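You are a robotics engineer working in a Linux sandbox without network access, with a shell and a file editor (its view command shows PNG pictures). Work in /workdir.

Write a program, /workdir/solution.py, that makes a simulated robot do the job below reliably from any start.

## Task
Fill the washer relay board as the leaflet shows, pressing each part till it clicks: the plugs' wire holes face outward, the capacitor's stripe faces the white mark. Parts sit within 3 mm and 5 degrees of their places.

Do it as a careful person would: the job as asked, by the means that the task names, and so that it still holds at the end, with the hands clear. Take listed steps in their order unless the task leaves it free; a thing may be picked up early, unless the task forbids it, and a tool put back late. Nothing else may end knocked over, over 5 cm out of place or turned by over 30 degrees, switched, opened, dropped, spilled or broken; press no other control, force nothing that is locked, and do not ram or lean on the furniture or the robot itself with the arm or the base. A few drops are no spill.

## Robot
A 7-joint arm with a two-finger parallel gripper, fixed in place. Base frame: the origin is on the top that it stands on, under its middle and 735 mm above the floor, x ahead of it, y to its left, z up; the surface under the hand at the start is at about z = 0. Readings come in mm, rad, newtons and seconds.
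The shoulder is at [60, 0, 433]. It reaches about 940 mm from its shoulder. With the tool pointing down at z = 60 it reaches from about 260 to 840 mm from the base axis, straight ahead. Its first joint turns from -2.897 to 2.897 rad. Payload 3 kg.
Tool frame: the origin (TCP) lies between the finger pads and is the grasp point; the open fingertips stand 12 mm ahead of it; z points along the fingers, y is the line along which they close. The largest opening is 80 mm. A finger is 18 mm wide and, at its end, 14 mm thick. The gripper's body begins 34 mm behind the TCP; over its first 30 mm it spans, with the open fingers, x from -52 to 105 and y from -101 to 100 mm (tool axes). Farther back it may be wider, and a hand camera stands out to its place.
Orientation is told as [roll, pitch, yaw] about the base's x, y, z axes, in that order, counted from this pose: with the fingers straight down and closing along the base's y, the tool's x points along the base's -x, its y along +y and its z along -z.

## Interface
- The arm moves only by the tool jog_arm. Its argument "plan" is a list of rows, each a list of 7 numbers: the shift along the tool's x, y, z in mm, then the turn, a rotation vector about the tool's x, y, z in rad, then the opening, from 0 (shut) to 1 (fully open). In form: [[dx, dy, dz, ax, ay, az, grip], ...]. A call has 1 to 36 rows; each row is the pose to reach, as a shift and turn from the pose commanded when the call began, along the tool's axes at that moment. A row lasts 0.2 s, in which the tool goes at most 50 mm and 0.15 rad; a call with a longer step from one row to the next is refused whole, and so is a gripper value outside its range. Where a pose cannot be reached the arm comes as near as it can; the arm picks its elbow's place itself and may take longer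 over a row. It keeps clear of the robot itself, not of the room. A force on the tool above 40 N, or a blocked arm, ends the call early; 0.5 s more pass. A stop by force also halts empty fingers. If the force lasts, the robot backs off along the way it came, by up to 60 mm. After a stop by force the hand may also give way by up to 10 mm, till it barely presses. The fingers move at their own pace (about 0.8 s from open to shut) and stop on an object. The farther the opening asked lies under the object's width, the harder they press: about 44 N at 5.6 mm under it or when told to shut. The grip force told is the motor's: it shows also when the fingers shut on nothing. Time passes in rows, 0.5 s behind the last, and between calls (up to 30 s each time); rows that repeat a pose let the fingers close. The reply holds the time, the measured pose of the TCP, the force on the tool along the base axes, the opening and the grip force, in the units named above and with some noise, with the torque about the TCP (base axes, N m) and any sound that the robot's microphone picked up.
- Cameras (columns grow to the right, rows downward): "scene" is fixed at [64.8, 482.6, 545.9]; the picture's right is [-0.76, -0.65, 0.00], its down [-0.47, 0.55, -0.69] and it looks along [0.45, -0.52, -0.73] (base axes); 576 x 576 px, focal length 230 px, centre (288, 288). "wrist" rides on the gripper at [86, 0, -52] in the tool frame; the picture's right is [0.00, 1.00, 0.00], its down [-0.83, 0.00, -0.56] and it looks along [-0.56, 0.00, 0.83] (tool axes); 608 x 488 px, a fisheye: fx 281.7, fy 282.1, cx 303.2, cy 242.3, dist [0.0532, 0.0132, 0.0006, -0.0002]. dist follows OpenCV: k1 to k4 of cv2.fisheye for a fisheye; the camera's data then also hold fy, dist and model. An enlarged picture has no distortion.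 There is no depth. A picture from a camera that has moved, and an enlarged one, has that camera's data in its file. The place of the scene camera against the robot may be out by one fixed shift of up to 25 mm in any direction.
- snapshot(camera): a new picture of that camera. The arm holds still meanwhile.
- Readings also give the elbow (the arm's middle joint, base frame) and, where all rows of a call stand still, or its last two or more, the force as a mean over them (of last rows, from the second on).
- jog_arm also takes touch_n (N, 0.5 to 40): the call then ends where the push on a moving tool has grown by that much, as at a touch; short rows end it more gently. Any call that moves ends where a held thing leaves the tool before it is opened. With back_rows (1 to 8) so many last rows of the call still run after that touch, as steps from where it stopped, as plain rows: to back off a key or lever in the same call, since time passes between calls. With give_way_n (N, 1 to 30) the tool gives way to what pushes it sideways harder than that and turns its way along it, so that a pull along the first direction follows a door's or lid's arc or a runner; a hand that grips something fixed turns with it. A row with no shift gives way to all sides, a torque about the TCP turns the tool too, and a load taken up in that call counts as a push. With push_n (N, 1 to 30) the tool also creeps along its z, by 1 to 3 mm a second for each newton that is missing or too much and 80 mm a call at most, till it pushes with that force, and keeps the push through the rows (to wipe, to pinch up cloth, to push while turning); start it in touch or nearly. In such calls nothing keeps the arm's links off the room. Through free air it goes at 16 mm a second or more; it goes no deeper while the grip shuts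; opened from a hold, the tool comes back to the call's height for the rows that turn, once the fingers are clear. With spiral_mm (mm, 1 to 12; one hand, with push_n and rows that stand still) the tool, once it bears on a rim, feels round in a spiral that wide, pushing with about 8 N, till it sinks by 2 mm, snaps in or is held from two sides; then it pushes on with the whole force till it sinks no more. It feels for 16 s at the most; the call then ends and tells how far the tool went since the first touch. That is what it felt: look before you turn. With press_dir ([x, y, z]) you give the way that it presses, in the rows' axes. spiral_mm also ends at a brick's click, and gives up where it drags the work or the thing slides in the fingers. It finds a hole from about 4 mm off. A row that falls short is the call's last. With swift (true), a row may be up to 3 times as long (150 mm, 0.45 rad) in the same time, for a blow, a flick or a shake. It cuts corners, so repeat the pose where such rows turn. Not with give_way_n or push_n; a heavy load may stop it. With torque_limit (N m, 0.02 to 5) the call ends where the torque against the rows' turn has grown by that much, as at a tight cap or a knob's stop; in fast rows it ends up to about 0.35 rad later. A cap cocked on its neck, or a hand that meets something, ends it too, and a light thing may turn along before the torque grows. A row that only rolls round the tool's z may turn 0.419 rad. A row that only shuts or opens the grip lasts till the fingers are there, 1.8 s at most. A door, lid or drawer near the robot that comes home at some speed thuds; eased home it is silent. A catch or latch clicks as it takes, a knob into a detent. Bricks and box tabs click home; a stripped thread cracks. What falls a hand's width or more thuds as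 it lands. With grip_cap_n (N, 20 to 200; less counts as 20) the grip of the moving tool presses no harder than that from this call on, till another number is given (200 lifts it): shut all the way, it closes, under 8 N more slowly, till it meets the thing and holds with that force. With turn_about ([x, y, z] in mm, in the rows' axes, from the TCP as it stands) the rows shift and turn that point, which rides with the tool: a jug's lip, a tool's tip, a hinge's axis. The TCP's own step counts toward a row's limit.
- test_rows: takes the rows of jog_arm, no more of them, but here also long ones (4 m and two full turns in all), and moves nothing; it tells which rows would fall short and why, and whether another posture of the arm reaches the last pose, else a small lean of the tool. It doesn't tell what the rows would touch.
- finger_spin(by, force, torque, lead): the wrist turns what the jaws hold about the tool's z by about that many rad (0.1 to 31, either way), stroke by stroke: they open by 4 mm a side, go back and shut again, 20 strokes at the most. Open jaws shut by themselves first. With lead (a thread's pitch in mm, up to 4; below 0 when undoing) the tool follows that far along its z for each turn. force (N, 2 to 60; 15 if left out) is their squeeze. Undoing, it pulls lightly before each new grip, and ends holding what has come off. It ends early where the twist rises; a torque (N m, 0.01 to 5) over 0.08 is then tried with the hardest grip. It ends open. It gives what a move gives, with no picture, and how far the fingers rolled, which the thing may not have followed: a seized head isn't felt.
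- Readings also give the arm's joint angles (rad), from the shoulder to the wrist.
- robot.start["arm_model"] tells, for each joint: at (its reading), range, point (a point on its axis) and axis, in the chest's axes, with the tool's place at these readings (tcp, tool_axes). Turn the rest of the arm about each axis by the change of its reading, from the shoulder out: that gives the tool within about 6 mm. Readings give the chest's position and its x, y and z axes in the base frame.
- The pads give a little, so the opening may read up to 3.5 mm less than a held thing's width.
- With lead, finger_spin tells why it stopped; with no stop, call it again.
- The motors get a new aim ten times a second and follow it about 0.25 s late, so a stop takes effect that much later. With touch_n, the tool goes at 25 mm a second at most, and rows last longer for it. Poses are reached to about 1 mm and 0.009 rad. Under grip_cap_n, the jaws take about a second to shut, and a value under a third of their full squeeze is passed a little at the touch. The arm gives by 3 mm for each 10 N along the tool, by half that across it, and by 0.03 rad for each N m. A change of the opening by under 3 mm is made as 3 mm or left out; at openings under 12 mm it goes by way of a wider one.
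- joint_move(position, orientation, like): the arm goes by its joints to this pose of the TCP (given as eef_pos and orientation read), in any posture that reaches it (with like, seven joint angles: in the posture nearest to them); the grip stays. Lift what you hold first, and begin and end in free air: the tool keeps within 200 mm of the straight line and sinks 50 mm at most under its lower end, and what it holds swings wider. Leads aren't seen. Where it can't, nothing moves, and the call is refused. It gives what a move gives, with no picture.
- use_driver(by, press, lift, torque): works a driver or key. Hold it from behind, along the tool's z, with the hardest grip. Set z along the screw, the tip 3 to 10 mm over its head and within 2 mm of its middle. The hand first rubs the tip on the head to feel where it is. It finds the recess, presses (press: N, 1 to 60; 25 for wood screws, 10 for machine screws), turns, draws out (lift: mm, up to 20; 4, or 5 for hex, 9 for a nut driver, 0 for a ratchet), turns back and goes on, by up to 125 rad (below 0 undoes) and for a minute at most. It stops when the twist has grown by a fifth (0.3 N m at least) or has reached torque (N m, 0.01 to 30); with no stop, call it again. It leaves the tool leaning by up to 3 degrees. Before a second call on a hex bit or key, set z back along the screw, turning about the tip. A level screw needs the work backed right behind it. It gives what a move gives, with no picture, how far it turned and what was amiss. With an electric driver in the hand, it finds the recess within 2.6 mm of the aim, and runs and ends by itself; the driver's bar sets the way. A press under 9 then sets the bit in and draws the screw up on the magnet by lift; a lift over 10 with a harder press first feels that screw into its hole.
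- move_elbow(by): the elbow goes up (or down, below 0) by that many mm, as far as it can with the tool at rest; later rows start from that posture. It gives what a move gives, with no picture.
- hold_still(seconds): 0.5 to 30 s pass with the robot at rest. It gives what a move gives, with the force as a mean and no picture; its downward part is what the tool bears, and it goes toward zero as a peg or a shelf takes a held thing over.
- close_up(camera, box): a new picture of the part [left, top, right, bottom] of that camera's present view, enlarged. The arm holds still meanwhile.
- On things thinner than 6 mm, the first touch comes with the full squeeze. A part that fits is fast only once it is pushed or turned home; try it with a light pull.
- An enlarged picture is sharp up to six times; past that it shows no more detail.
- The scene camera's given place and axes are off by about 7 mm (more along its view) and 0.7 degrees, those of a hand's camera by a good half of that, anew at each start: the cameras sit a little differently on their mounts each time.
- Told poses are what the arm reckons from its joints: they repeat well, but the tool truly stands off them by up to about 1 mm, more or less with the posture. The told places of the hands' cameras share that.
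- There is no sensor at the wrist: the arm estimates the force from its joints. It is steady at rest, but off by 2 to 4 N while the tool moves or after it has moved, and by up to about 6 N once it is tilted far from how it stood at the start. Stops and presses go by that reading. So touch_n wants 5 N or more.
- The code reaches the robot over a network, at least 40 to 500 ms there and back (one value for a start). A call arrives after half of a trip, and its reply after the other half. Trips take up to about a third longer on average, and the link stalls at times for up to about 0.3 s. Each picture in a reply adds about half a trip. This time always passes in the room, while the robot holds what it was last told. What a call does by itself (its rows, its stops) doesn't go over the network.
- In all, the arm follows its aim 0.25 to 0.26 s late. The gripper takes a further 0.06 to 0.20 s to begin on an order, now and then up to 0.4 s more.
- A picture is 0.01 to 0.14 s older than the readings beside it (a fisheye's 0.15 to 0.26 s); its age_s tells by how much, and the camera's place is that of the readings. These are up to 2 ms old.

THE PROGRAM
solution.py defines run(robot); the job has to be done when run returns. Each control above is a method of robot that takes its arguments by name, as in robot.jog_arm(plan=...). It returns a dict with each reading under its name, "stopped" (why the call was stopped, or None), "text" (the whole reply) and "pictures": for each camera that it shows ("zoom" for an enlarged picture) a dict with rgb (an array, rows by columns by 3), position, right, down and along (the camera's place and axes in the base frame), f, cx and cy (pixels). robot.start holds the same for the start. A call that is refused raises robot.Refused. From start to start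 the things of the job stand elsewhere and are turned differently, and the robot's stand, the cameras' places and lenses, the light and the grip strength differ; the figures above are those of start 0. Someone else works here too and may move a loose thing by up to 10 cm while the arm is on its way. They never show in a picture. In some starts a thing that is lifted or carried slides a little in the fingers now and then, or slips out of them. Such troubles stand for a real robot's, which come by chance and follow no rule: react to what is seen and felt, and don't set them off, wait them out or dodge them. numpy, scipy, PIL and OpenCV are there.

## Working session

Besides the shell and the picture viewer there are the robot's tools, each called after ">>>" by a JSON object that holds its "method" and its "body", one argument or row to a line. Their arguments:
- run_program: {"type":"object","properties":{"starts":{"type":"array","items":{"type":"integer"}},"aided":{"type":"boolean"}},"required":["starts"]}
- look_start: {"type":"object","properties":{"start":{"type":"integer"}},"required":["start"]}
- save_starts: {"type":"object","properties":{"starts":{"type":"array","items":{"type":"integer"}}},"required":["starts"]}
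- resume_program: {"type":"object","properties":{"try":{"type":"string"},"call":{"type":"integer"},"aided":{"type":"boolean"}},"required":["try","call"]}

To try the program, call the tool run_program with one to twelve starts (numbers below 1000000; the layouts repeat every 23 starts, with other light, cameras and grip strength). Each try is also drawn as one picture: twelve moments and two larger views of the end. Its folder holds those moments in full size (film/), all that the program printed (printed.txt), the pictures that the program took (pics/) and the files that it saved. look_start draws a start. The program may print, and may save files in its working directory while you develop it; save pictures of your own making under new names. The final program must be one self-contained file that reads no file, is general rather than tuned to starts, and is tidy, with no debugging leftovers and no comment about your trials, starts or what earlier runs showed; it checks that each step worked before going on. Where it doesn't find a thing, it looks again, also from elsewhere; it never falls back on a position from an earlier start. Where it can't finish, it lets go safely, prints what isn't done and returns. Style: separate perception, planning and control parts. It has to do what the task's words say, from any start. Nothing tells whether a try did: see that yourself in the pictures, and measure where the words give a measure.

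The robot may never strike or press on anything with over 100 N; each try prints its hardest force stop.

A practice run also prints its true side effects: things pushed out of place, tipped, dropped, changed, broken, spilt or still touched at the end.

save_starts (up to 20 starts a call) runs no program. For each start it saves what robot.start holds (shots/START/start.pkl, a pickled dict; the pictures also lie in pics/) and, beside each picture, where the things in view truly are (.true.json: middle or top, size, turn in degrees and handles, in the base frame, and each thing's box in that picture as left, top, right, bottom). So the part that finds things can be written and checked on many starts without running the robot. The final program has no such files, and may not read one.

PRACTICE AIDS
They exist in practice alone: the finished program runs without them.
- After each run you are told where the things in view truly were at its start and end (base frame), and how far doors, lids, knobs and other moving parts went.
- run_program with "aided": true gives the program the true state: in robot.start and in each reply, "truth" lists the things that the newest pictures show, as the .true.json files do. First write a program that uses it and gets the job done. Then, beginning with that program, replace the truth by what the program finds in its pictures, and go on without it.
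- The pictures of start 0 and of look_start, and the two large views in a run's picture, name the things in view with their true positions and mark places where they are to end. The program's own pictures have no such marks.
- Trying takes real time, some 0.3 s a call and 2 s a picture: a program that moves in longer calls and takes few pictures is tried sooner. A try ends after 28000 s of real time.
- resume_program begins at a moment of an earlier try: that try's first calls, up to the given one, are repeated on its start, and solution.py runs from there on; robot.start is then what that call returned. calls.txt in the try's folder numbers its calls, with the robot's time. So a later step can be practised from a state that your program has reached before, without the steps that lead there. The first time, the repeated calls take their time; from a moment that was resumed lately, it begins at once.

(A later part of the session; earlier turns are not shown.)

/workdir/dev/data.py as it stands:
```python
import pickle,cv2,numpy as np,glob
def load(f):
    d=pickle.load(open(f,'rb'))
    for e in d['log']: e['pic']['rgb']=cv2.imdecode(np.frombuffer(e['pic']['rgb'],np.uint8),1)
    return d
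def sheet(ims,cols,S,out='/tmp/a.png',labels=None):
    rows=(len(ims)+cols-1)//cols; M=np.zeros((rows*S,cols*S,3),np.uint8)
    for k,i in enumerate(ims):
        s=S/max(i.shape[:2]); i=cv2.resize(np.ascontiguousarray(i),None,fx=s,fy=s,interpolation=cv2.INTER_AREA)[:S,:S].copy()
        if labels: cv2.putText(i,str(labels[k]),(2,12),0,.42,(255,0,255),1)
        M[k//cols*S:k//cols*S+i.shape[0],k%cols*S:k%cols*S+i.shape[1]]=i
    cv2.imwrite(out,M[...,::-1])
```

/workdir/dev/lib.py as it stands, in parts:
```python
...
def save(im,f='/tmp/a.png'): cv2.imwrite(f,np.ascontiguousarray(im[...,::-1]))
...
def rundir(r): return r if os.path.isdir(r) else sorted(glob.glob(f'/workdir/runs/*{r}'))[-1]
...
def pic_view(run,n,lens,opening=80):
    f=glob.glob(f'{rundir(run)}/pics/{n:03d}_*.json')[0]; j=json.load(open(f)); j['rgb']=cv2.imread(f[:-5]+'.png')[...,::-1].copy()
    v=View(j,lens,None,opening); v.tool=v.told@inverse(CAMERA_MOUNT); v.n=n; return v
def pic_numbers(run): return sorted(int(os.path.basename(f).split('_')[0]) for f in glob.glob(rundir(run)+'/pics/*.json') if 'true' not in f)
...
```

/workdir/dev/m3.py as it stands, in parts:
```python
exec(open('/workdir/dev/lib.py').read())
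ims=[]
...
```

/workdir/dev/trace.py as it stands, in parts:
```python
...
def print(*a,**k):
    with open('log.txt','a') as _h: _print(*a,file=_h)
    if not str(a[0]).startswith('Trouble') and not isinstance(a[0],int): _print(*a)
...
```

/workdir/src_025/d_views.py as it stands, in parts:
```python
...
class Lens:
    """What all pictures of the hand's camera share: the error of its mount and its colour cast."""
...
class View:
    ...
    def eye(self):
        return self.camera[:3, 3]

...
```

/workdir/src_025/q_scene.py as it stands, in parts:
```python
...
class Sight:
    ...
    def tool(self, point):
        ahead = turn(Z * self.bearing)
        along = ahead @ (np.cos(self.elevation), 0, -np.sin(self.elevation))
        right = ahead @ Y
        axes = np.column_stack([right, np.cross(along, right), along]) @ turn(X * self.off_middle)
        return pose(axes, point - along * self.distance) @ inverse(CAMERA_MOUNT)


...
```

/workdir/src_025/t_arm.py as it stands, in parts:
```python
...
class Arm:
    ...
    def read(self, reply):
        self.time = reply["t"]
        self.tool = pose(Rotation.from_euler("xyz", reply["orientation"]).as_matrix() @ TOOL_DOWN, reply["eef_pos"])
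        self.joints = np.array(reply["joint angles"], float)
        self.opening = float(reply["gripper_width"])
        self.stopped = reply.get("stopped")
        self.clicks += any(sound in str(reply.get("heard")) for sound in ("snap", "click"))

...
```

>>> {"method": "run_program", "body": {
  "starts": [311,312,313,314,315,316,317,318,319,320,321,322]
}}

```text
start 311: the program ran to its end; ended at 1916 s after 1122 calls; force stops 0; side effects: none; picture: runs/025_start311/film.png
truly, at the start (base frame, mm): small transformer middle [234.0, 263.0, 22.0], turned -77.0 degrees; can capacitor middle [163.0, -172.0, 18.0], turned 23.0 degrees; heat sink middle [240.0, 326.0, 15.0], turned -67.0 degrees; heater relay middle [189.0, -308.0, 16.0], turned 56.0 degrees; cube relay middle [333.0, 204.0, 10.0], turned -143.0 degrees; cube relay middle [260.0, 210.0, 20.0], turned 90.0 degrees; cube relay middle [171.0, -234.0, 17.0], turned 140.0 degrees; round buzzer middle [198.0, 145.0, 17.0], turned 90.0 degrees; fuse carrier middle [217.0, -232.0, 15.0], turned 101.0 degrees; red terminal plug middle [197.0, -361.0, 7.0], turned -78.0 degrees; blue terminal plug middle [308.0, -289.0, 16.0], turned 41.0 degrees; yellow towel middle [259.0, -487.0, 24.0], its own corners [[277.0, -403.0, 3.0], [333.0, -493.0, 5.0], [291.0, -637.0, 13.0], [282.0, -422.0, 40.0]], 24% lying open; insulating tape middle [350.0, -740.0, 235.0], turned 0.0 degrees; relay board leaflet middle [535.0, -255.0, 133.0], turned -103.0 degrees
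truly, at the end (base frame, mm): small transformer middle [275.0, 52.0, 35.0], turned 89.0 degrees; can capacitor middle [276.0, 4.0, 37.0], turned -91.0 degrees; heat sink middle [275.0, -40.0, 35.0], turned 88.0 degrees; heater relay middle [273.0, -89.0, 33.0], turned 89.0 degrees; cube relay middle [235.0, -39.0, 33.0], turned 88.0 degrees; cube relay middle [237.0, 51.0, 33.0], turned 88.0 degrees; cube relay middle [236.0, 6.0, 33.0], turned -91.0 degrees; round buzzer middle [234.0, -87.0, 30.0], turned 63.0 degrees; fuse carrier middle [197.0, 56.0, 31.0], turned 89.0 degrees; red terminal plug middle [196.0, 10.0, 32.0], turned -91.0 degrees; white terminal plug middle [195.0, -34.0, 32.0], turned -92.0 degrees; blue terminal plug middle [194.0, -83.0, 32.0], turned -92.0 degrees; washer relay board middle [237.0, -15.0, 22.0], turned -91.0 degrees; relay fixture plate middle [237.0, -15.0, 13.0], turned -91.0 degrees; relay board leaflet middle [535.0, -255.0, 133.0], turned -103.0 degrees
Trouble: the cube relay isn't as it was.
Trouble: the fingers didn't close on the cube relay as they should.
Trouble: the cube relay isn't as it was.
Trouble: the fingers didn't close on the cube relay as they should.
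Trouble: the cube relay isn't as it was.
Trouble: the fingers didn't close on the cube relay as they should.
The board is filled.

start 312: the program ran to its end; ended at 1432 s after 942 calls; force stops 0; side effects: none; picture: runs/025_start312/film.png
truly, at the start (base frame, mm): small transformer middle [226.0, 264.0, 22.0], turned -176.0 degrees; can capacitor middle [261.0, -153.0, 18.0], turned -76.0 degrees; heat sink middle [198.0, 210.0, 22.0], turned 0.0 degrees; heater relay middle [33.0, -400.0, 7.0], turned -151.0 degrees; cube relay middle [260.0, 145.0, 20.0], turned 90.0 degrees; cube relay middle [260.0, 210.0, 20.0], turned 90.0 degrees; cube relay middle [303.0, -316.0, 17.0], turned 65.0 degrees; round buzzer middle [356.0, 195.0, 8.0], turned 162.0 degrees; fuse carrier middle [262.0, -234.0, 15.0], turned -135.0 degrees; red terminal plug middle [221.0, -331.0, 16.0], turned 88.0 degrees; white terminal plug middle [206.0, 319.0, 16.0], turned 38.0 degrees; blue terminal plug middle [261.0, -187.0, 16.0], turned -143.0 degrees; relay board leaflet middle [490.0, -310.0, 133.0], turned -104.0 degrees; yellow towel middle [259.0, -487.0, 24.0], its own corners [[277.0, -403.0, 3.0], [333.0, -493.0, 5.0], [291.0, -637.0, 13.0], [282.0, -422.0, 40.0]], 24% lying open; washer relay board middle [230.0, -15.0, 22.0], turned -90.0 degrees; relay fixture plate middle [230.0, -15.0, 13.0], turned -90.0 degrees
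truly, at the end (base frame, mm): small transformer middle [266.0, 53.0, 35.0], turned 90.0 degrees; can capacitor middle [268.0, 5.0, 37.0], turned -90.0 degrees; heat sink middle [268.0, -39.0, 35.0], turned 90.0 degrees; heater relay middle [268.0, -88.0, 33.0], turned -90.0 degrees; cube relay middle [228.0, 51.0, 33.0], turned 90.0 degrees; cube relay middle [228.0, 6.0, 33.0], turned 90.0 degrees; cube relay middle [228.0, -39.0, 33.0], turned -90.0 degrees; round buzzer middle [228.0, -87.0, 30.0], turned 136.0 degrees; fuse carrier middle [188.0, 55.0, 31.0], turned -90.0 degrees; red terminal plug middle [188.0, 9.0, 32.0], turned -90.0 degrees; white terminal plug middle [188.0, -35.0, 32.0], turned -90.0 degrees; blue terminal plug middle [188.0, -84.0, 32.0], turned -90.0 degrees; washer relay board middle [230.0, -15.0, 22.0], turned -90.0 degrees; relay fixture plate middle [230.0, -15.0, 13.0], turned -90.0 degrees; relay board leaflet middle [490.0, -310.0, 133.0], turned -104.0 degrees
The board is filled.

start 313: the program ran to its end; ended at 4013 s after 2345 calls; force stops 0; side effects: none; picture: runs/025_start313/film.png
truly, at the start (base frame, mm): small transformer middle [264.0, 146.0, 22.0], turned 71.0 degrees; can capacitor middle [285.0, -244.0, 18.0], turned 109.0 degrees; heat sink middle [198.0, 110.0, 22.0], turned 0.0 degrees; heater relay middle [237.0, -422.0, 16.0], turned -115.0 degrees; cube relay middle [301.0, 97.0, 17.0], turned -157.0 degrees; cube relay middle [213.0, 234.0, 11.0], turned 64.0 degrees; cube relay middle [282.0, -338.0, 17.0], turned 174.0 degrees; round buzzer middle [198.0, 45.0, 17.0], turned 90.0 degrees; fuse carrier middle [246.0, -347.0, 15.0], turned 51.0 degrees; red terminal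 plug middle [222.0, -462.0, 7.0], turned -176.0 degrees; white terminal plug middle [257.0, 239.0, 7.0], turned 112.0 degrees; blue terminal plug middle [151.0, -265.0, 16.0], turned 60.0 degrees; relay board leaflet middle [522.0, -466.0, 133.0], turned -81.0 degrees; yellow towel middle [259.0, -587.0, 24.0], its own corners [[277.0, -503.0, 3.0], [333.0, -593.0, 5.0], [291.0, -737.0, 13.0], [282.0, -522.0, 40.0]], 24% lying open; washer relay board middle [230.0, -115.0, 22.0], turned -90.0 degrees; relay fixture plate middle [230.0, -115.0, 13.0], turned -90.0 degrees
truly, at the end (base frame, mm): small transformer middle [273.0, -46.0, 35.0], turned 91.0 degrees; can capacitor middle [276.0, -93.0, 37.0], turned -88.0 degrees; heat sink middle [277.0, -137.0, 35.0], turned 91.0 degrees; heater relay middle [279.0, -186.0, 33.0], turned -89.0 degrees; cube relay middle [237.0, -138.0, 33.0], turned 91.0 degrees; cube relay middle [235.0, -48.0, 33.0], turned -89.0 degrees; cube relay middle [236.0, -93.0, 33.0], turned -89.0 degrees; round buzzer middle [239.0, -186.0, 30.0], turned 125.0 degrees; fuse carrier middle [195.0, -45.0, 31.0], turned -88.0 degrees; red terminal plug middle [215.0, -371.0, 16.0], turned -174.0 degrees; white terminal plug middle [257.0, 239.0, 7.0], turned 112.0 degrees; blue terminal plug middle [61.0, -104.0, 7.0], turned 179.0 degrees; washer relay board middle [239.0, -114.0, 22.0], turned -89.0 degrees; relay fixture plate middle [239.0, -114.0, 13.0], turned -89.0 degrees
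Trouble: the arm didn't get there (the held thing left the tool; the commanded pose is now the measured one).
Trouble: the fingers didn't close on the blue plug as they should.
Trouble: the blue plug isn't as it was.
Trouble: the fingers didn't close on the blue plug as they should.
Trouble: the blue plug isn't as it was.
Trouble: the fingers didn't close on the blue plug as they should.
Trouble: no blue plug is found.
Trouble: no blue plug is found.
Trouble: no blue plug is found.
Trouble: no blue plug is found.
Trouble: no blue plug is found.
Trouble: the blue plug isn't as it was.
Trouble: the blue plug isn't as it was.
Trouble: the fingers didn't close on the blue plug as they should.
Trouble: the fingers didn't close on the blue plug as they should.
Trouble: the blue plug isn't as it was.
Trouble: the fingers didn't close on the blue plug as they should.
Trouble: no blue plug is found.
Trouble: no blue plug is found.
Trouble: the blue plug isn't as it was.
Not done: J3, J2, J1

start 314: the program ran to its end; ended at 1658 s after 1055 calls; force stops 1, the hardest at 46 N; side effects: none; picture: runs/025_start314/film.png
truly, at the start (base frame, mm): small transformer middle [260.0, 73.0, 22.0], turned -90.0 degrees; can capacitor middle [309.0, -439.0, 18.0], turned -102.0 degrees; heat sink middle [181.0, 127.0, 15.0], turned 157.0 degrees; heater relay middle [250.0, -536.0, 16.0], turned 27.0 degrees; cube relay middle [260.0, -55.0, 20.0], turned 90.0 degrees; cube relay middle [222.0, 119.0, 17.0], turned -10.0 degrees; cube relay middle [251.0, -465.0, 17.0], turned 10.0 degrees; round buzzer middle [323.0, 68.0, 8.0], turned 92.0 degrees; fuse carrier middle [169.0, -448.0, 15.0], turned -103.0 degrees; red terminal plug middle [225.0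, -497.0, 16.0], turned -38.0 degrees; white terminal plug middle [262.0, 17.0, 16.0], turned 120.0 degrees; blue terminal plug middle [268.0, -353.0, 16.0], turned -30.0 degrees; washer relay board middle [230.0, -215.0, 22.0], turned -90.0 degrees; relay fixture plate middle [230.0, -215.0, 13.0], turned -90.0 degrees
truly, at the end (base frame, mm): small transformer middle [276.0, -148.0, 35.0], turned -90.0 degrees; can capacitor middle [277.0, -196.0, 37.0], turned -90.0 degrees; heat sink middle [277.0, -240.0, 35.0], turned -90.0 degrees; heater relay middle [277.0, -289.0, 33.0], turned 90.0 degrees; cube relay middle [238.0, -149.0, 33.0], turned 90.0 degrees; cube relay middle [237.0, -194.0, 33.0], turned -90.0 degrees; cube relay middle [237.0, -239.0, 33.0], turned 90.0 degrees; round buzzer middle [237.0, -287.0, 30.0], turned -165.0 degrees; fuse carrier middle [198.0, -145.0, 31.0], turned 90.0 degrees; red terminal plug middle [197.0, -191.0, 32.0], turned -90.0 degrees; white terminal plug middle [197.0, -235.0, 32.0], turned -89.0 degrees; blue terminal plug middle [197.0, -284.0, 32.0], turned -90.0 degrees; washer relay board middle [239.0, -215.0, 22.0], turned -90.0 degrees; relay fixture plate middle [239.0, -215.0, 13.0], turned -90.0 degrees; relay board leaflet middle [542.0, -500.0, 133.0], turned -79.0 degrees
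Trouble: the fingers didn't close on the heat sink as they should.
Trouble: the heat sink isn't as it was.
Trouble: the heat sink isn't as it was.
The board is filled.

start 315: the program ran to its end; ended at 1780 s after 1039 calls; force stops 0; side effects: none; picture: runs/025_start315/film.png
truly, at the start (base frame, mm): small transformer middle [260.0, 73.0, 22.0], turned -90.0 degrees; can capacitor middle [308.0, -543.0, 18.0], turned 31.0 degrees; heat sink middle [198.0, 10.0, 22.0], turned 0.0 degrees; heater relay middle [211.0, -543.0, 16.0], turned -62.0 degrees; cube relay middle [260.0, -55.0, 20.0], turned 90.0 degrees; cube relay middle [204.0, 112.0, 17.0], turned 90.0 degrees; cube relay middle [273.0, -428.0, 17.0], turned 95.0 degrees; round buzzer middle [198.0, -55.0, 17.0], turned 90.0 degrees; fuse carrier middle [267.0, -487.0, 15.0], turned -6.0 degrees; red terminal plug middle [266.0, -521.0, 16.0], turned -22.0 degrees; white terminal plug middle [198.0, 70.0, 19.0], turned -90.0 degrees; blue terminal plug middle [324.0, -494.0, 11.0], turned -167.0 degrees; relay board leaflet middle [470.0, -514.0, 133.0], turned -86.0 degrees; washer relay board middle [230.0, -215.0, 22.0], turned -90.0 degrees; yellow towel middle [259.0, -687.0, 24.0], its own corners [[277.0, -603.0, 3.0], [333.0, -693.0, 5.0], [291.0, -837.0, 13.0], [282.0, -622.0, 40.0]], 24% lying open; relay fixture plate middle [230.0, -215.0, 13.0], turned -90.0 degrees
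truly, at the end (base frame, mm): small transformer middle [266.0, -147.0, 35.0], turned -90.0 degrees; can capacitor middle [268.0, -195.0, 37.0], turned -90.0 degrees; heat sink middle [268.0, -239.0, 35.0], turned 90.0 degrees; heater relay middle [268.0, -288.0, 33.0], turned 90.0 degrees; cube relay middle [228.0, -149.0, 33.0], turned 90.0 degrees; cube relay middle [228.0, -194.0, 33.0], turned 90.0 degrees; cube relay middle [228.0, -239.0, 33.0], turned 90.0 degrees; round buzzer middle [228.0, -287.0, 30.0], turned 161.0 degrees; fuse carrier middle [188.0, -145.0, 31.0], turned 90.0 degrees; red terminal plug middle [188.0, -191.0, 32.0], turned -90.0 degrees; white terminal plug middle [188.0, -235.0, 32.0], turned -90.0 degrees; blue terminal plug middle [188.0, -284.0, 32.0], turned -90.0 degrees; washer relay board middle [230.0, -215.0, 22.0], turned -90.0 degrees; relay fixture plate middle [230.0, -215.0, 13.0], turned -90.0 degrees; relay board leaflet middle [470.0, -514.0, 133.0], turned -86.0 degrees
Trouble: the arm didn't get there (the held thing left the tool; the commanded pose is now the measured one).
Trouble: the arm didn't get there (the held thing left the tool; the commanded pose is now the measured one).
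Trouble: the arm didn't get there (the held thing left the tool; the commanded pose is now the measured one).
Trouble: the arm didn't get there (the held thing left the tool; the commanded pose is now the measured one).
The board is filled.

start 316: the program ran to its end; ended at 1346 s after 913 calls; force stops 0; side effects: none; picture: runs/025_start316/film.png
truly, at the start (base frame, mm): small transformer middle [244.0, 154.0, 22.0], turned 49.0 degrees; can capacitor middle [166.0, -307.0, 18.0], turned -74.0 degrees; heat sink middle [194.0, 210.0, 17.0], turned -109.0 degrees; heater relay middle [176.0, -437.0, 16.0], turned 16.0 degrees; cube relay middle [260.0, 45.0, 20.0], turned 90.0 degrees; cube relay middle [260.0, 110.0, 20.0], turned 90.0 degrees; cube relay middle [244.0, -352.0, 17.0], turned 74.0 degrees; round buzzer middle [330.0, 134.0, 8.0], turned -99.0 degrees; fuse carrier middle [197.0, -355.0, 15.0], turned -145.0 degrees; red terminal plug middle [214.0, -435.0, 16.0], turned 74.0 degrees; white terminal plug middle [198.0, 170.0, 19.0], turned -90.0 degrees; blue terminal plug middle [260.0, -247.0, 16.0], turned 68.0 degrees; relay board leaflet middle [500.0, -414.0, 133.0], turned -94.0 degrees; yellow towel middle [259.0, -587.0, 24.0], its own corners [[277.0, -503.0, 3.0], [333.0, -593.0, 5.0], [291.0, -737.0, 13.0], [282.0, -522.0, 40.0]], 24% lying open
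truly, at the end (base frame, mm): small transformer middle [266.0, -47.0, 35.0], turned 90.0 degrees; can capacitor middle [268.0, -95.0, 37.0], turned -90.0 degrees; heat sink middle [268.0, -139.0, 35.0], turned 90.0 degrees; heater relay middle [268.0, -188.0, 33.0], turned -90.0 degrees; cube relay middle [228.0, -49.0, 33.0], turned 90.0 degrees; cube relay middle [228.0, -94.0, 33.0], turned 90.0 degrees; cube relay middle [228.0, -139.0, 33.0], turned -90.0 degrees; round buzzer middle [228.0, -187.0, 30.0], turned 22.0 degrees; fuse carrier middle [188.0, -45.0, 31.0], turned -90.0 degrees; red terminal plug middle [188.0, -91.0, 32.0], turned -90.0 degrees; white terminal plug middle [188.0, -135.0, 32.0], turned -90.0 degrees; blue terminal plug middle [188.0, -184.0, 32.0], turned -90.0 degrees; washer relay board middle [230.0, -115.0, 22.0], turned -90.0 degrees; relay fixture plate middle [230.0, -115.0, 13.0], turned -90.0 degrees; relay board leaflet middle [500.0, -414.0, 133.0], turned -94.0 degrees
The board is filled.

start 317: the program ran to its end; ended at 1278 s after 901 calls; force stops 0; side effects: none; picture: runs/025_start317/film.png
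truly, at the start (base frame, mm): small transformer middle [239.0, 712.0, 22.0], turned -169.0 degrees; can capacitor middle [283.0, 242.0, 18.0], turned -69.0 degrees; heat sink middle [198.0, 610.0, 22.0], turned 0.0 degrees; heater relay middle [260.0, 95.0, 20.0], turned 0.0 degrees; cube relay middle [260.0, 545.0, 20.0], turned 90.0 degrees; cube relay middle [260.0, 610.0, 20.0], turned 90.0 degrees; cube relay middle [294.0, 179.0, 17.0], turned -1.0 degrees; round buzzer middle [336.0, 715.0, 8.0], turned -89.0 degrees; fuse carrier middle [171.0, 114.0, 15.0], turned 90.0 degrees; red terminal plug middle [223.0, 52.0, 16.0], turned -57.0 degrees; white terminal plug middle [244.0, 669.0, 16.0], turned 22.0 degrees; blue terminal plug middle [158.0, 248.0, 16.0], turned -142.0 degrees; washer relay board middle [230.0, 385.0, 22.0], turned -90.0 degrees; relay fixture plate middle [230.0, 385.0, 13.0], turned -90.0 degrees
truly, at the end (base frame, mm): small transformer middle [266.0, 453.0, 35.0], turned -90.0 degrees; can capacitor middle [268.0, 405.0, 37.0], turned -91.0 degrees; heat sink middle [268.0, 361.0, 35.0], turned -90.0 degrees; heater relay middle [268.0, 312.0, 33.0], turned -90.0 degrees; cube relay middle [228.0, 451.0, 33.0], turned 90.0 degrees; cube relay middle [228.0, 406.0, 33.0], turned 90.0 degrees; cube relay middle [228.0, 361.0, 33.0], turned -90.0 degrees; round buzzer middle [228.0, 313.0, 30.0], turned -38.0 degrees; fuse carrier middle [188.0, 455.0, 31.0], turned 90.0 degrees; red terminal plug middle [188.0, 409.0, 32.0], turned -90.0 degrees; white terminal plug middle [188.0, 365.0, 32.0], turned -90.0 degrees; blue terminal plug middle [188.0, 316.0, 32.0], turned -90.0 degrees; washer relay board middle [230.0,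 385.0, 22.0], turned -90.0 degrees; relay fixture plate middle [230.0, 385.0, 13.0], turned -90.0 degrees
Trouble: the heat sink isn't as it was.
Trouble: the arm didn't get there (the held thing left the tool; the commanded pose is now the measured one).
Trouble: the arm didn't get there (the held thing left the tool; the commanded pose is now the measured one).
The board is filled.

start 318: the program ran to its end; ended at 1470 s after 989 calls; force stops 0; side effects: none; picture: runs/025_start318/film.png
truly, at the start (base frame, mm): small transformer middle [238.0, 229.0, 19.0], turned -52.0 degrees; can capacitor middle [325.0, -445.0, 9.0], turned 7.0 degrees; heat sink middle [259.0, 174.0, 17.0], turned 65.0 degrees; heater relay middle [197.0, -471.0, 11.0], turned 10.0 degrees; cube relay middle [334.0, 130.0, 11.0], turned -111.0 degrees; cube relay middle [260.0, 110.0, 20.0], turned 90.0 degrees; cube relay middle [294.0, -399.0, 17.0], turned -44.0 degrees; round buzzer middle [293.0, 91.0, 17.0], turned -64.0 degrees; fuse carrier middle [192.0, -358.0, 15.0], turned 113.0 degrees; red terminal plug middle [154.0, -470.0, 7.0], turned 138.0 degrees; white terminal plug middle [193.0, 247.0, 9.0], turned 118.0 degrees; blue terminal plug middle [237.0, -298.0, 16.0], turned 117.0 degrees; yellow towel middle [259.0, -587.0, 24.0], its own corners [[277.0, -503.0, 3.0], [333.0, -593.0, 5.0], [291.0, -737.0, 13.0], [282.0, -522.0, 40.0]], 24% lying open; insulating tape middle [350.0, -840.0, 235.0], turned 0.0 degrees; relay board leaflet middle [561.0, -400.0, 133.0], turned -84.0 degrees
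truly, at the end (base frame, mm): small transformer middle [266.0, -47.0, 35.0], turned -90.0 degrees; can capacitor middle [268.0, -95.0, 37.0], turned -91.0 degrees; heat sink middle [268.0, -139.0, 35.0], turned 90.0 degrees; heater relay middle [268.0, -188.0, 33.0], turned -90.0 degrees; cube relay middle [228.0, -49.0, 33.0], turned -90.0 degrees; cube relay middle [228.0, -94.0, 33.0], turned 90.0 degrees; cube relay middle [228.0, -139.0, 33.0], turned -90.0 degrees; round buzzer middle [228.0, -187.0, 30.0], turned -98.0 degrees; fuse carrier middle [188.0, -45.0, 31.0], turned -90.0 degrees; red terminal plug middle [188.0, -91.0, 32.0], turned -90.0 degrees; white terminal plug middle [188.0, -135.0, 32.0], turned -90.0 degrees; blue terminal plug middle [188.0, -184.0, 32.0], turned -90.0 degrees; washer relay board middle [230.0, -115.0, 22.0], turned -90.0 degrees; relay fixture plate middle [230.0, -115.0, 13.0], turned -90.0 degrees; relay board leaflet middle [561.0, -400.0, 133.0], turned -84.0 degrees
Trouble: the fingers didn't close on the transformer as they should.
Trouble: the cube relay isn't as it was.
The board is filled.

start 319: the program ran to its end; ended at 2002 s after 1257 calls; force stops 0; side effects: none; picture: runs/025_start319/film.png
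truly, at the start (base frame, mm): small transformer middle [195.0, 431.0, 19.0], turned -98.0 degrees; can capacitor middle [273.0, -81.0, 18.0], turned -176.0 degrees; heat sink middle [250.0, 382.0, 17.0], turned -63.0 degrees; heater relay middle [169.0, -238.0, 16.0], turned 73.0 degrees; cube relay middle [308.0, 360.0, 17.0], turned -93.0 degrees; cube relay middle [260.0, 310.0, 20.0], turned 90.0 degrees; cube relay middle [292.0, -227.0, 17.0], turned 151.0 degrees; round buzzer middle [198.0, 245.0, 17.0], turned 90.0 degrees; fuse carrier middle [205.0, -125.0, 15.0], turned -100.0 degrees; red terminal plug middle [261.0, -281.0, 7.0], turned -62.0 degrees; white terminal plug middle [198.0, 370.0, 19.0], turned -90.0 degrees; blue terminal plug middle [167.0, -77.0, 16.0], turned -178.0 degrees; relay board leaflet middle [524.0, -183.0, 133.0], turned -98.0 degrees; washer relay board middle [230.0, 85.0, 22.0], turned -90.0 degrees; relay fixture plate middle [230.0, 85.0, 13.0], turned -90.0 degrees
truly, at the end (base frame, mm): small transformer middle [270.0, 153.0, 35.0], turned 91.0 degrees; can capacitor middle [273.0, 105.0, 37.0], turned -89.0 degrees; heat sink middle [274.0, 61.0, 35.0], turned 91.0 degrees; heater relay middle [275.0, 12.0, 33.0], turned 92.0 degrees; cube relay middle [234.0, 60.0, 33.0], turned -88.0 degrees; cube relay middle [232.0, 150.0, 33.0], turned 92.0 degrees; cube relay middle [233.0, 105.0, 33.0], turned -89.0 degrees; round buzzer middle [235.0, 12.0, 30.0], turned -86.0 degrees; fuse carrier middle [192.0, 153.0, 31.0], turned 92.0 degrees; red terminal plug middle [193.0, 107.0, 32.0], turned -88.0 degrees; white terminal plug middle [194.0, 63.0, 32.0], turned -89.0 degrees; blue terminal plug middle [195.0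, 14.0, 32.0], turned -88.0 degrees; washer relay board middle [236.0, 84.0, 22.0], turned -89.0 degrees; relay fixture plate middle [235.0, 85.0, 13.0], turned -89.0 degrees; relay board leaflet middle [524.0, -183.0, 133.0], turned -98.0 degrees
Trouble: the arm didn't get there (the held thing left the tool; the commanded pose is now the measured one).
Trouble: the arm didn't get there (the held thing left the tool; the commanded pose is now the measured one).
Trouble: the heat sink didn't come up.
Trouble: the arm didn't get there (the held thing left the tool; the commanded pose is now the measured one).
The board is filled.

start 320: the program ran to its end; ended at 2145 s after 1194 calls; force stops 0; side effects: none; picture: runs/025_start320/film.png
truly, at the start (base frame, mm): small transformer middle [-9.0, 377.0, 22.0], turned -45.0 degrees; can capacitor middle [331.0, 81.0, 18.0], turned 159.0 degrees; heat sink middle [-76.0, 370.0, 17.0], turned -49.0 degrees; heater relay middle [409.0, -80.0, 16.0], turned 19.0 degrees; cube relay middle [21.0, 402.0, 17.0], turned 137.0 degrees; cube relay middle [35.0, 332.0, 20.0], turned 135.0 degrees; cube relay middle [418.0, -25.0, 17.0], turned 171.0 degrees; round buzzer middle [76.0, 354.0, 17.0], turned -16.0 degrees; fuse carrier middle [363.0, 49.0, 15.0], turned -36.0 degrees; red terminal plug middle [403.0, -177.0, 7.0], turned -60.0 degrees; white terminal plug middle [-157.0, 319.0, 7.0], turned -22.0 degrees; blue terminal plug middle [253.0, 45.0, 16.0], turned 124.0 degrees; washer relay board middle [173.0, 152.0, 22.0], turned -45.0 degrees; relay fixture plate middle [173.0, 152.0, 13.0], turned -45.0 degrees; relay board leaflet middle [588.0, 81.0, 133.0], turned -38.0 degrees
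truly, at the end (base frame, mm): small transformer middle [155.0, 230.0, 35.0], turned -48.0 degrees; can capacitor middle [188.0, 196.0, 37.0], turned -48.0 degrees; heat sink middle [218.0, 163.0, 35.0], turned 132.0 degrees; heater relay middle [251.0, 127.0, 33.0], turned -48.0 degrees; cube relay middle [158.0, 170.0, 33.0], turned 132.0 degrees; cube relay middle [128.0, 203.0, 33.0], turned 132.0 degrees; cube relay middle [188.0, 136.0, 33.0], turned -48.0 degrees; round buzzer middle [220.0, 101.0, 30.0], turned 143.0 degrees; fuse carrier middle [96.0, 179.0, 31.0], turned 132.0 degrees; red terminal plug middle [126.0, 145.0, 32.0], turned -48.0 degrees; white terminal plug middle [156.0, 112.0, 32.0], turned -48.0 degrees; blue terminal plug middle [189.0, 76.0, 32.0], turned -48.0 degrees; washer relay board middle [174.0, 155.0, 22.0], turned -48.0 degrees; relay fixture plate middle [174.0, 155.0, 13.0], turned -48.0 degrees
Trouble: the capacitor isn't as it was.
Trouble: the blue plug isn't as it was.
Trouble: the white plug isn't as it was.
The board is filled.

start 321: the program ran to its end; ended at 1482 s after 1007 calls; force stops 0; side effects: none; picture: runs/025_start321/film.png
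truly, at the start (base frame, mm): small transformer middle [250.0, 449.0, 22.0], turned 157.0 degrees; can capacitor middle [244.0, -3.0, 18.0], turned -18.0 degrees; heat sink middle [198.0, 410.0, 22.0], turned 0.0 degrees; heater relay middle [260.0, -105.0, 20.0], turned 0.0 degrees; cube relay middle [303.0, 499.0, 17.0], turned -79.0 degrees; cube relay middle [253.0, 513.0, 17.0], turned 81.0 degrees; cube relay middle [291.0, -56.0, 17.0], turned 68.0 degrees; fuse carrier middle [194.0, -86.0, 15.0], turned -104.0 degrees; red terminal plug middle [218.0, -134.0, 16.0], turned 67.0 degrees; white terminal plug middle [213.0, 519.0, 16.0], turned -107.0 degrees; blue terminal plug middle [168.0, 53.0, 16.0], turned -148.0 degrees; washer relay board middle [230.0, 185.0, 22.0], turned -90.0 degrees; relay fixture plate middle [230.0, 185.0, 13.0], turned -90.0 degrees
truly, at the end (base frame, mm): small transformer middle [276.0, 251.0, 35.0], turned 89.0 degrees; can capacitor middle [277.0, 203.0, 37.0], turned -92.0 degrees; heat sink middle [276.0, 159.0, 35.0], turned -91.0 degrees; heater relay middle [276.0, 110.0, 33.0], turned 89.0 degrees; cube relay middle [237.0, 205.0, 33.0], turned 89.0 degrees; cube relay middle [238.0, 250.0, 33.0], turned 89.0 degrees; cube relay middle [236.0, 160.0, 33.0], turned -91.0 degrees; round buzzer middle [236.0, 112.0, 30.0], turned 145.0 degrees; fuse carrier middle [198.0, 255.0, 31.0], turned 89.0 degrees; red terminal plug middle [197.0, 209.0, 32.0], turned -90.0 degrees; white terminal plug middle [197.0, 165.0, 32.0], turned -91.0 degrees; blue terminal plug middle [196.0, 116.0, 32.0], turned -91.0 degrees; washer relay board middle [239.0, 184.0, 22.0], turned -91.0 degrees; relay fixture plate middle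 [239.0, 184.0, 13.0], turned -91.0 degrees
The board is filled.

start 322: the program ran to its end; ended at 2560 s after 1251 calls; force stops 0; side effects: none; picture: runs/025_start322/film.png
truly, at the start (base frame, mm): small transformer middle [62.0, 306.0, 22.0], turned -45.0 degrees; can capacitor middle [393.0, 18.0, 18.0], turned 61.0 degrees; heat sink middle [98.0, 272.0, 17.0], turned -152.0 degrees; heater relay middle [457.0, -131.0, 16.0], turned -10.0 degrees; cube relay middle [153.0, 306.0, 8.0], turned 158.0 degrees; cube relay middle [-10.0, 332.0, 11.0], turned -154.0 degrees; cube relay middle [398.0, -125.0, 17.0], turned 77.0 degrees; round buzzer middle [101.0, 350.0, 8.0], turned -19.0 degrees; fuse carrier middle [380.0, -100.0, 18.0], turned 45.0 degrees; red terminal plug middle [451.0, -208.0, 7.0], turned -64.0 degrees; white terminal plug middle [-29.0, 298.0, 7.0], turned -137.0 degrees; blue terminal plug middle [398.0, -52.0, 16.0], turned -136.0 degrees; washer relay board middle [244.0, 81.0, 22.0], turned -45.0 degrees; relay fixture plate middle [244.0, 81.0, 13.0], turned -45.0 degrees; relay board leaflet middle [655.0, 54.0, 133.0], turned -33.0 degrees
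truly, at the end (base frame, mm): small transformer middle [253.0, 135.0, 35.0], turned -50.0 degrees; can capacitor middle [286.0, 100.0, 37.0], turned -50.0 degrees; heat sink middle [314.0, 66.0, 35.0], turned 130.0 degrees; heater relay middle [346.0, 29.0, 33.0], turned -50.0 degrees; cube relay middle [283.0, 40.0, 33.0], turned -50.0 degrees; cube relay middle [226.0, 109.0, 33.0], turned -50.0 degrees; cube relay middle [255.0, 75.0, 33.0], turned -50.0 degrees; round buzzer middle [314.0, 4.0, 30.0], turned -130.0 degrees; fuse carrier middle [192.0, 87.0, 31.0], turned -50.0 degrees; red terminal plug middle [222.0, 51.0, 32.0], turned -50.0 degrees; white terminal plug middle [250.0, 18.0, 32.0], turned -50.0 degrees; blue terminal plug middle [282.0, -20.0, 32.0], turned -50.0 degrees; washer relay board middle [270.0, 60.0, 22.0], turned -50.0 degrees; relay fixture plate middle [269.0, 60.0, 13.0], turned -50.0 degrees; relay board leaflet middle [655.0, 54.0, 133.0], turned -33.0 degrees
Trouble: the cube relay isn't as it was.
The board is filled.
```

View /workdir/runs/025_start313/film.png

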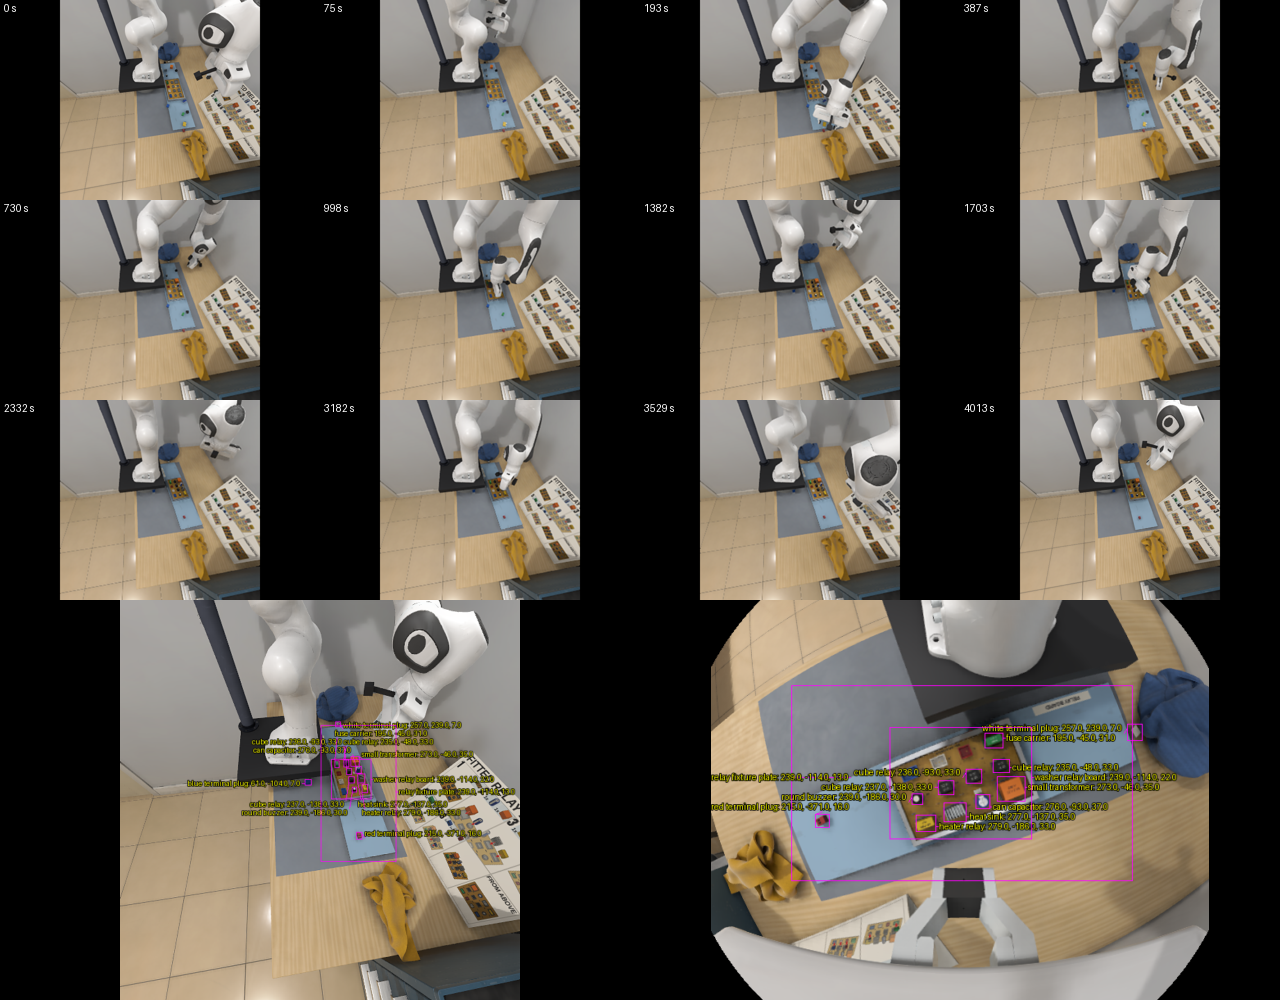

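```bash
cd /workdir; ls runs/025_start313 runs/025_start313/film; ls runs/025_start313/pics | wc -l; head -5 runs/025_start313/calls.txt; python3 - <<'E'
import glob,json
fs=sorted(glob.glob('/workdir/runs/025_start313/pics/*.json'))
print(fs[10], open(fs[10]).read()[:600]); print(fs[-1])
E
```

```text
runs/025_start313:
calls.txt
film
film.png
pics
printed.txt
solution.py

runs/025_start313/film:
00_0s.png
01_75s.png
02_193s.png
03_387s.png
04_730s.png
05_998s.png
06_1382s.png
07_1703s.png
08_2332s.png
09_3182s.png
10_3529s.png
11_4013s.png
1278
1 1.6 s jog_arm
2 3.9 s joint_move
3 5.1 s hold_still
4 5.3 s snapshot
5 7.6 s close_up
/workdir/runs/025_start313/pics/043_wrist.json {"position": [211.7, 176.4, 380.4], "right": [-0.6415, 0.7671, -0.0002], "down": [0.7656, 0.6402, 0.0635], "along": [0.0489, 0.0405, -0.998], "f": 281.7, "cx": 303.2, "cy": 242.3, "fy": 282.1, "dist": [0.0532, 0.0132, 0.0006, -0.0002], "model": "fisheye", "age_s": 0.219}
/workdir/runs/025_start313/pics/994_zoom.json
```

```bash
cd /workdir && export OMP_NUM_THREADS=1 OPENBLAS_NUM_THREADS=1 && cat > dev/film.py <<'E'
exec(open('/workdir/dev/lib.py').read())
def listing(run,a,b):
    calls={int(l.split()[0]):l.split()[1:] for l in open(rundir(run)+'/calls.txt')}
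    L=Lens(); P=set(pic_numbers(run))
    for n in range(a,b):
        if n in P:
            v=pic_view(run,n,L); g=v.eye-v.told[:3,2]*(v.eye[2]-15)/v.told[2,2]
            print(n,calls[n][0],calls[n][2],'tcp',v.tool[:3,3].round(),'tilt %.0f'%np.degrees(np.arcsin(v.tool[2,0])),'at',g[:2].round(),'f %.0f'%v.focal[0])
        else: print(n,calls[n][2][:5],end=' | ')
def strip(run,ns,S=210,cols=6):
    L=Lens(); ims=[]
    for n in ns:
        im=cv2.resize(pic_view(run,n,L).rgb,(S,S),interpolation=cv2.INTER_AREA); cv2.putText(im,str(n),(3,14),0,.5,(255,0,255),2); ims.append(im)
    while len(ims)%cols: ims.append(ims[0]*0)
    save(np.vstack([np.hstack(ims[i:i+cols]) for i in range(0,len(ims),cols)]))
def holds(run):
    L=Lens(); calls={int(l.split()[0]):l.split()[1:] for l in open(rundir(run)+'/calls.txt')}
    for n in pic_numbers(run):
        v=pic_view(run,n,L)
        if v.tool[2,3]<95 and v.bend is None: yield n,calls[n][0],v
E
python3 - <<'E'
exec(open('/workdir/dev/film.py').read())
for n,t,v in holds('025_start313'):
    if 1000<float(t)<1900: print(n,t,v.tool[:3,3].round(),'tilt %.0f'%np.degrees(np.arcsin(v.tool[2,0])),'f %.0f'%v.focal[0])
E
```

```text
621 1015.1 [386. 100.  58.] tilt 47 f 1017
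630 1029.6 [379.  92.  91.] tilt 28 f 1404
641 1045.5 [383. 106.  47.] tilt -0 f 1105
655 1063.4 [ 229. -139.   78.] tilt 0 f 1040
656 1064.7 [ 229. -139.   78.] tilt 0 f 424
671 1087.0 [ 249. -349.   49.] tilt -30 f 998
681 1102.7 [ 262. -328.   68.] tilt 47 f 1069
700 1130.9 [ 262. -338.   56.] tilt -30 f 985
714 1148.2 [189. -46.  81.] tilt -30 f 1037
715 1149.5 [189. -46.  81.] tilt -30 f 362
726 1164.3 [199.  45.  54.] tilt -27 f 1004
741 1189.3 [441. -40.  64.] tilt -27 f 1046
750 1200.6 [432. -55.  88.] tilt 28 f 1394
758 1213.2 [441. -41.  42.] tilt 0 f 1093
770 1262.9 [ 229. -187.   78.] tilt -0 f 1072
771 1277.7 [ 229. -187.   78.] tilt -0 f 424
784 1295.1 [ 154. -266.   51.] tilt -30 f 1006
938 1570.9 [ 192. -181.   67.] tilt -0 f 1124
978 1657.1 [ 192. -181.   72.] tilt -0 f 1123
1021 1776.7 [ 193. -178.   78.] tilt 0 f 1136
1057 1872.7 [ 191. -182.   68.] tilt -0 f 1134Traceback (most recent call last):
  File "<stdin>", line 2, in <module>
  File "<string>", line 20, in holds
KeyError: 2389
```

```bash
cd /workdir && export OMP_NUM_THREADS=1 OPENBLAS_NUM_THREADS=1 && python3 - <<'E'
exec(open('/workdir/dev/film.py').read())
r='025_start313'
print(pic_numbers(r)[-60:])
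print([l for l in open(rundir(r)+'/calls.txt') if 770<int(l.split()[0])<810])
print([n for n in pic_numbers(r) if 770<n<945])
strip(r,[784,938,978,1021,1057]+[n for n in pic_numbers(r) if 784<n<938][:7])
E
```

```text
[2228, 2234, 2240, 2241, 2248, 2251, 2255, 2256, 2257, 2258, 2259, 2263, 2267, 2268, 2269, 2270, 2274, 2278, 2283, 2284, 2285, 2286, 2287, 2288, 2292, 2298, 2305, 2309, 2314, 2318, 2321, 2322, 2323, 2324, 2325, 2329, 2333, 2334, 2335, 2341, 2347, 2348, 2354, 2357, 2361, 2362, 2363, 2364, 2365, 2370, 2374, 2375, 2376, 2377, 2381, 2389, 2397, 2401, 2405, 2418]
['771 1277.7 s joint_move\n', '772 1279.5 s joint_move\n', '773 1281.5 s joint_move\n', '774 1283.3 s joint_move\n', '775 1284.5 s hold_still\n', '776 1284.6 s close_up\n', '777 1285.2 s close_up\n', '778 1285.8 s close_up\n', '779 1286.5 s close_up\n', '780 1287.2 s close_up\n', '781 1288.0 s close_up\n', '782 1291.9 s joint_move\n', '783 1293.9 s joint_move\n', '784 1295.1 s hold_still\n', '785 1295.3 s close_up\n', '786 1297.9 s joint_move\n', '787 1299.1 s hold_still\n', '788 1299.3 s close_up\n', '789 1302.6 s joint_move\n', '790 1305.1 s joint_move\n', '791 1307.4 s joint_move\n', '792 1308.6 s hold_still\n', '793 1308.8 s close_up\n', '794 1311.2 s joint_move\n', '795 1312.4 s hold_still\n', '796 1312.6 s close_up\n', '797 1315.3 s joint_move\n', '798 1316.5 s hold_still\n', '799 1316.6 s close_up\n', '800 1317.2 s close_up\n', '801 1317.9 s close_up\n', '802 1318.6 s close_up\n', '803 1321.1 s joint_move\n', '804 1323.4 s joint_move\n', '805 1324.6 s hold_still\n', '806 1324.8 s close_up\n', '807 1327.8 s joint_move\n', '808 1330.2 s joint_move\n', '809 1332.9 s joint_move\n']
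[771, 784, 797, 802, 803, 804, 807, 813, 817, 821, 824, 830, 831, 832, 833, 834, 835, 839, 842, 847, 851, 854, 855, 856, 857, 861, 866, 867, 868, 869, 872, 879, 886, 892, 893, 900, 903, 907, 908, 909, 910, 914, 918, 922, 923, 924, 925, 926, 927, 931, 938]
```

View /tmp/a.png

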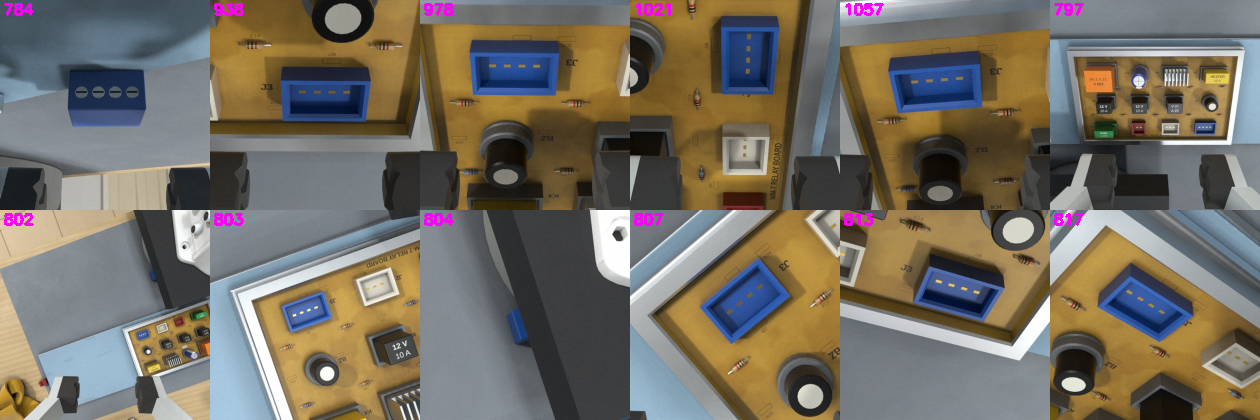

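```bash
cd /workdir && export OMP_NUM_THREADS=1 OPENBLAS_NUM_THREADS=1 && python3 - <<'E'
exec(open('/workdir/dev/film.py').read())
r='025_start313'
L=Lens()
for n in (771,784,797,802,803,804):
    v=pic_view(r,n,L); g=v.eye-v.told[:3,2]*(v.eye[2]-0)/v.told[2,2]
    print(n,'tcp',v.tool[:3,3].round(),'tilt %.0f'%np.degrees(np.arcsin(v.tool[2,0])),'at',g[:2].round(),'f %.0f'%v.focal[0], v.tool[:3,:3].round(2).tolist())
C=[l.split() for l in open(rundir(r)+'/calls.txt')]
pics=[c for c in C if c[3] in('close_up','snapshot')]
N=pic_numbers(r); print(len(pics),len(N),N[:3])
N=[n for n in N if n>0]
i=N.index(784); print(pics[i-1],pics[i],pics[i+1])
a,b=int(pics[i][0]),int(pics[i+1][0])
print([(c[0],c[1],c[3]) for c in C[a-3:b+1]])
E
```

```text
771 tcp [ 229. -187.   78.] tilt -0 at [ 227. -187.] f 424 [[1.0, -0.01, -0.0], [-0.01, -1.0, 0.0], [-0.0, -0.0, -1.0]]
784 tcp [ 154. -266.   51.] tilt -30 at [ 147. -262.] f 1006 [[0.74, -0.51, -0.43], [-0.44, -0.86, 0.25], [-0.5, 0.01, -0.87]]
797 tcp [ 281. -115.  220.] tilt 13 at [ 242. -115.] f 642 [[0.97, -0.01, 0.23], [-0.01, -1.0, -0.0], [0.23, 0.0, -0.97]]
802 tcp [ 171. -274.  292.] tilt 30 at [ 150. -266.] f 433 [[-0.81, 0.34, -0.47], [0.29, 0.94, 0.17], [0.5, 0.0, -0.86]]
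803 tcp [ 171. -274.  292.] tilt 30 at [ 150. -266.] f 1580 [[-0.81, 0.34, -0.47], [0.29, 0.94, 0.17], [0.5, 0.0, -0.86]]
804 tcp [ 171. -274.  292.] tilt 30 at [ 150. -266.] f 1393 [[-0.81, 0.34, -0.47], [0.29, 0.94, 0.17], [0.5, 0.0, -0.86]]
637 639 [0, 0, 5]
['719', '1152.5', 's', 'close_up'] ['731', '1172.5', 's', 'close_up'] ['744', '1192.5', 's', 'close_up']
[('729', '1171.1', 'joint_move'), ('730', '1172.3', 'hold_still'), ('731', '1172.5', 'close_up'), ('732', '1173.5', 'jog_arm'), ('733', '1175.2', 'jog_arm'), ('734', '1176.3', 'jog_arm'), ('735', '1177.6', 'jog_arm'), ('736', '1180.3', 'joint_move'), ('737', '1182.2', 'joint_move'), ('738', '1183.5', 'jog_arm'), ('739', '1185.6', 'joint_move'), ('740', '1187.4', 'joint_move'), ('741', '1189.3', 'joint_move'), ('742', '1191.2', 'joint_move'), ('743', '1192.3', 'hold_still'), ('744', '1192.5', 'close_up'), ('745', '1194.9', 'joint_move')]
```

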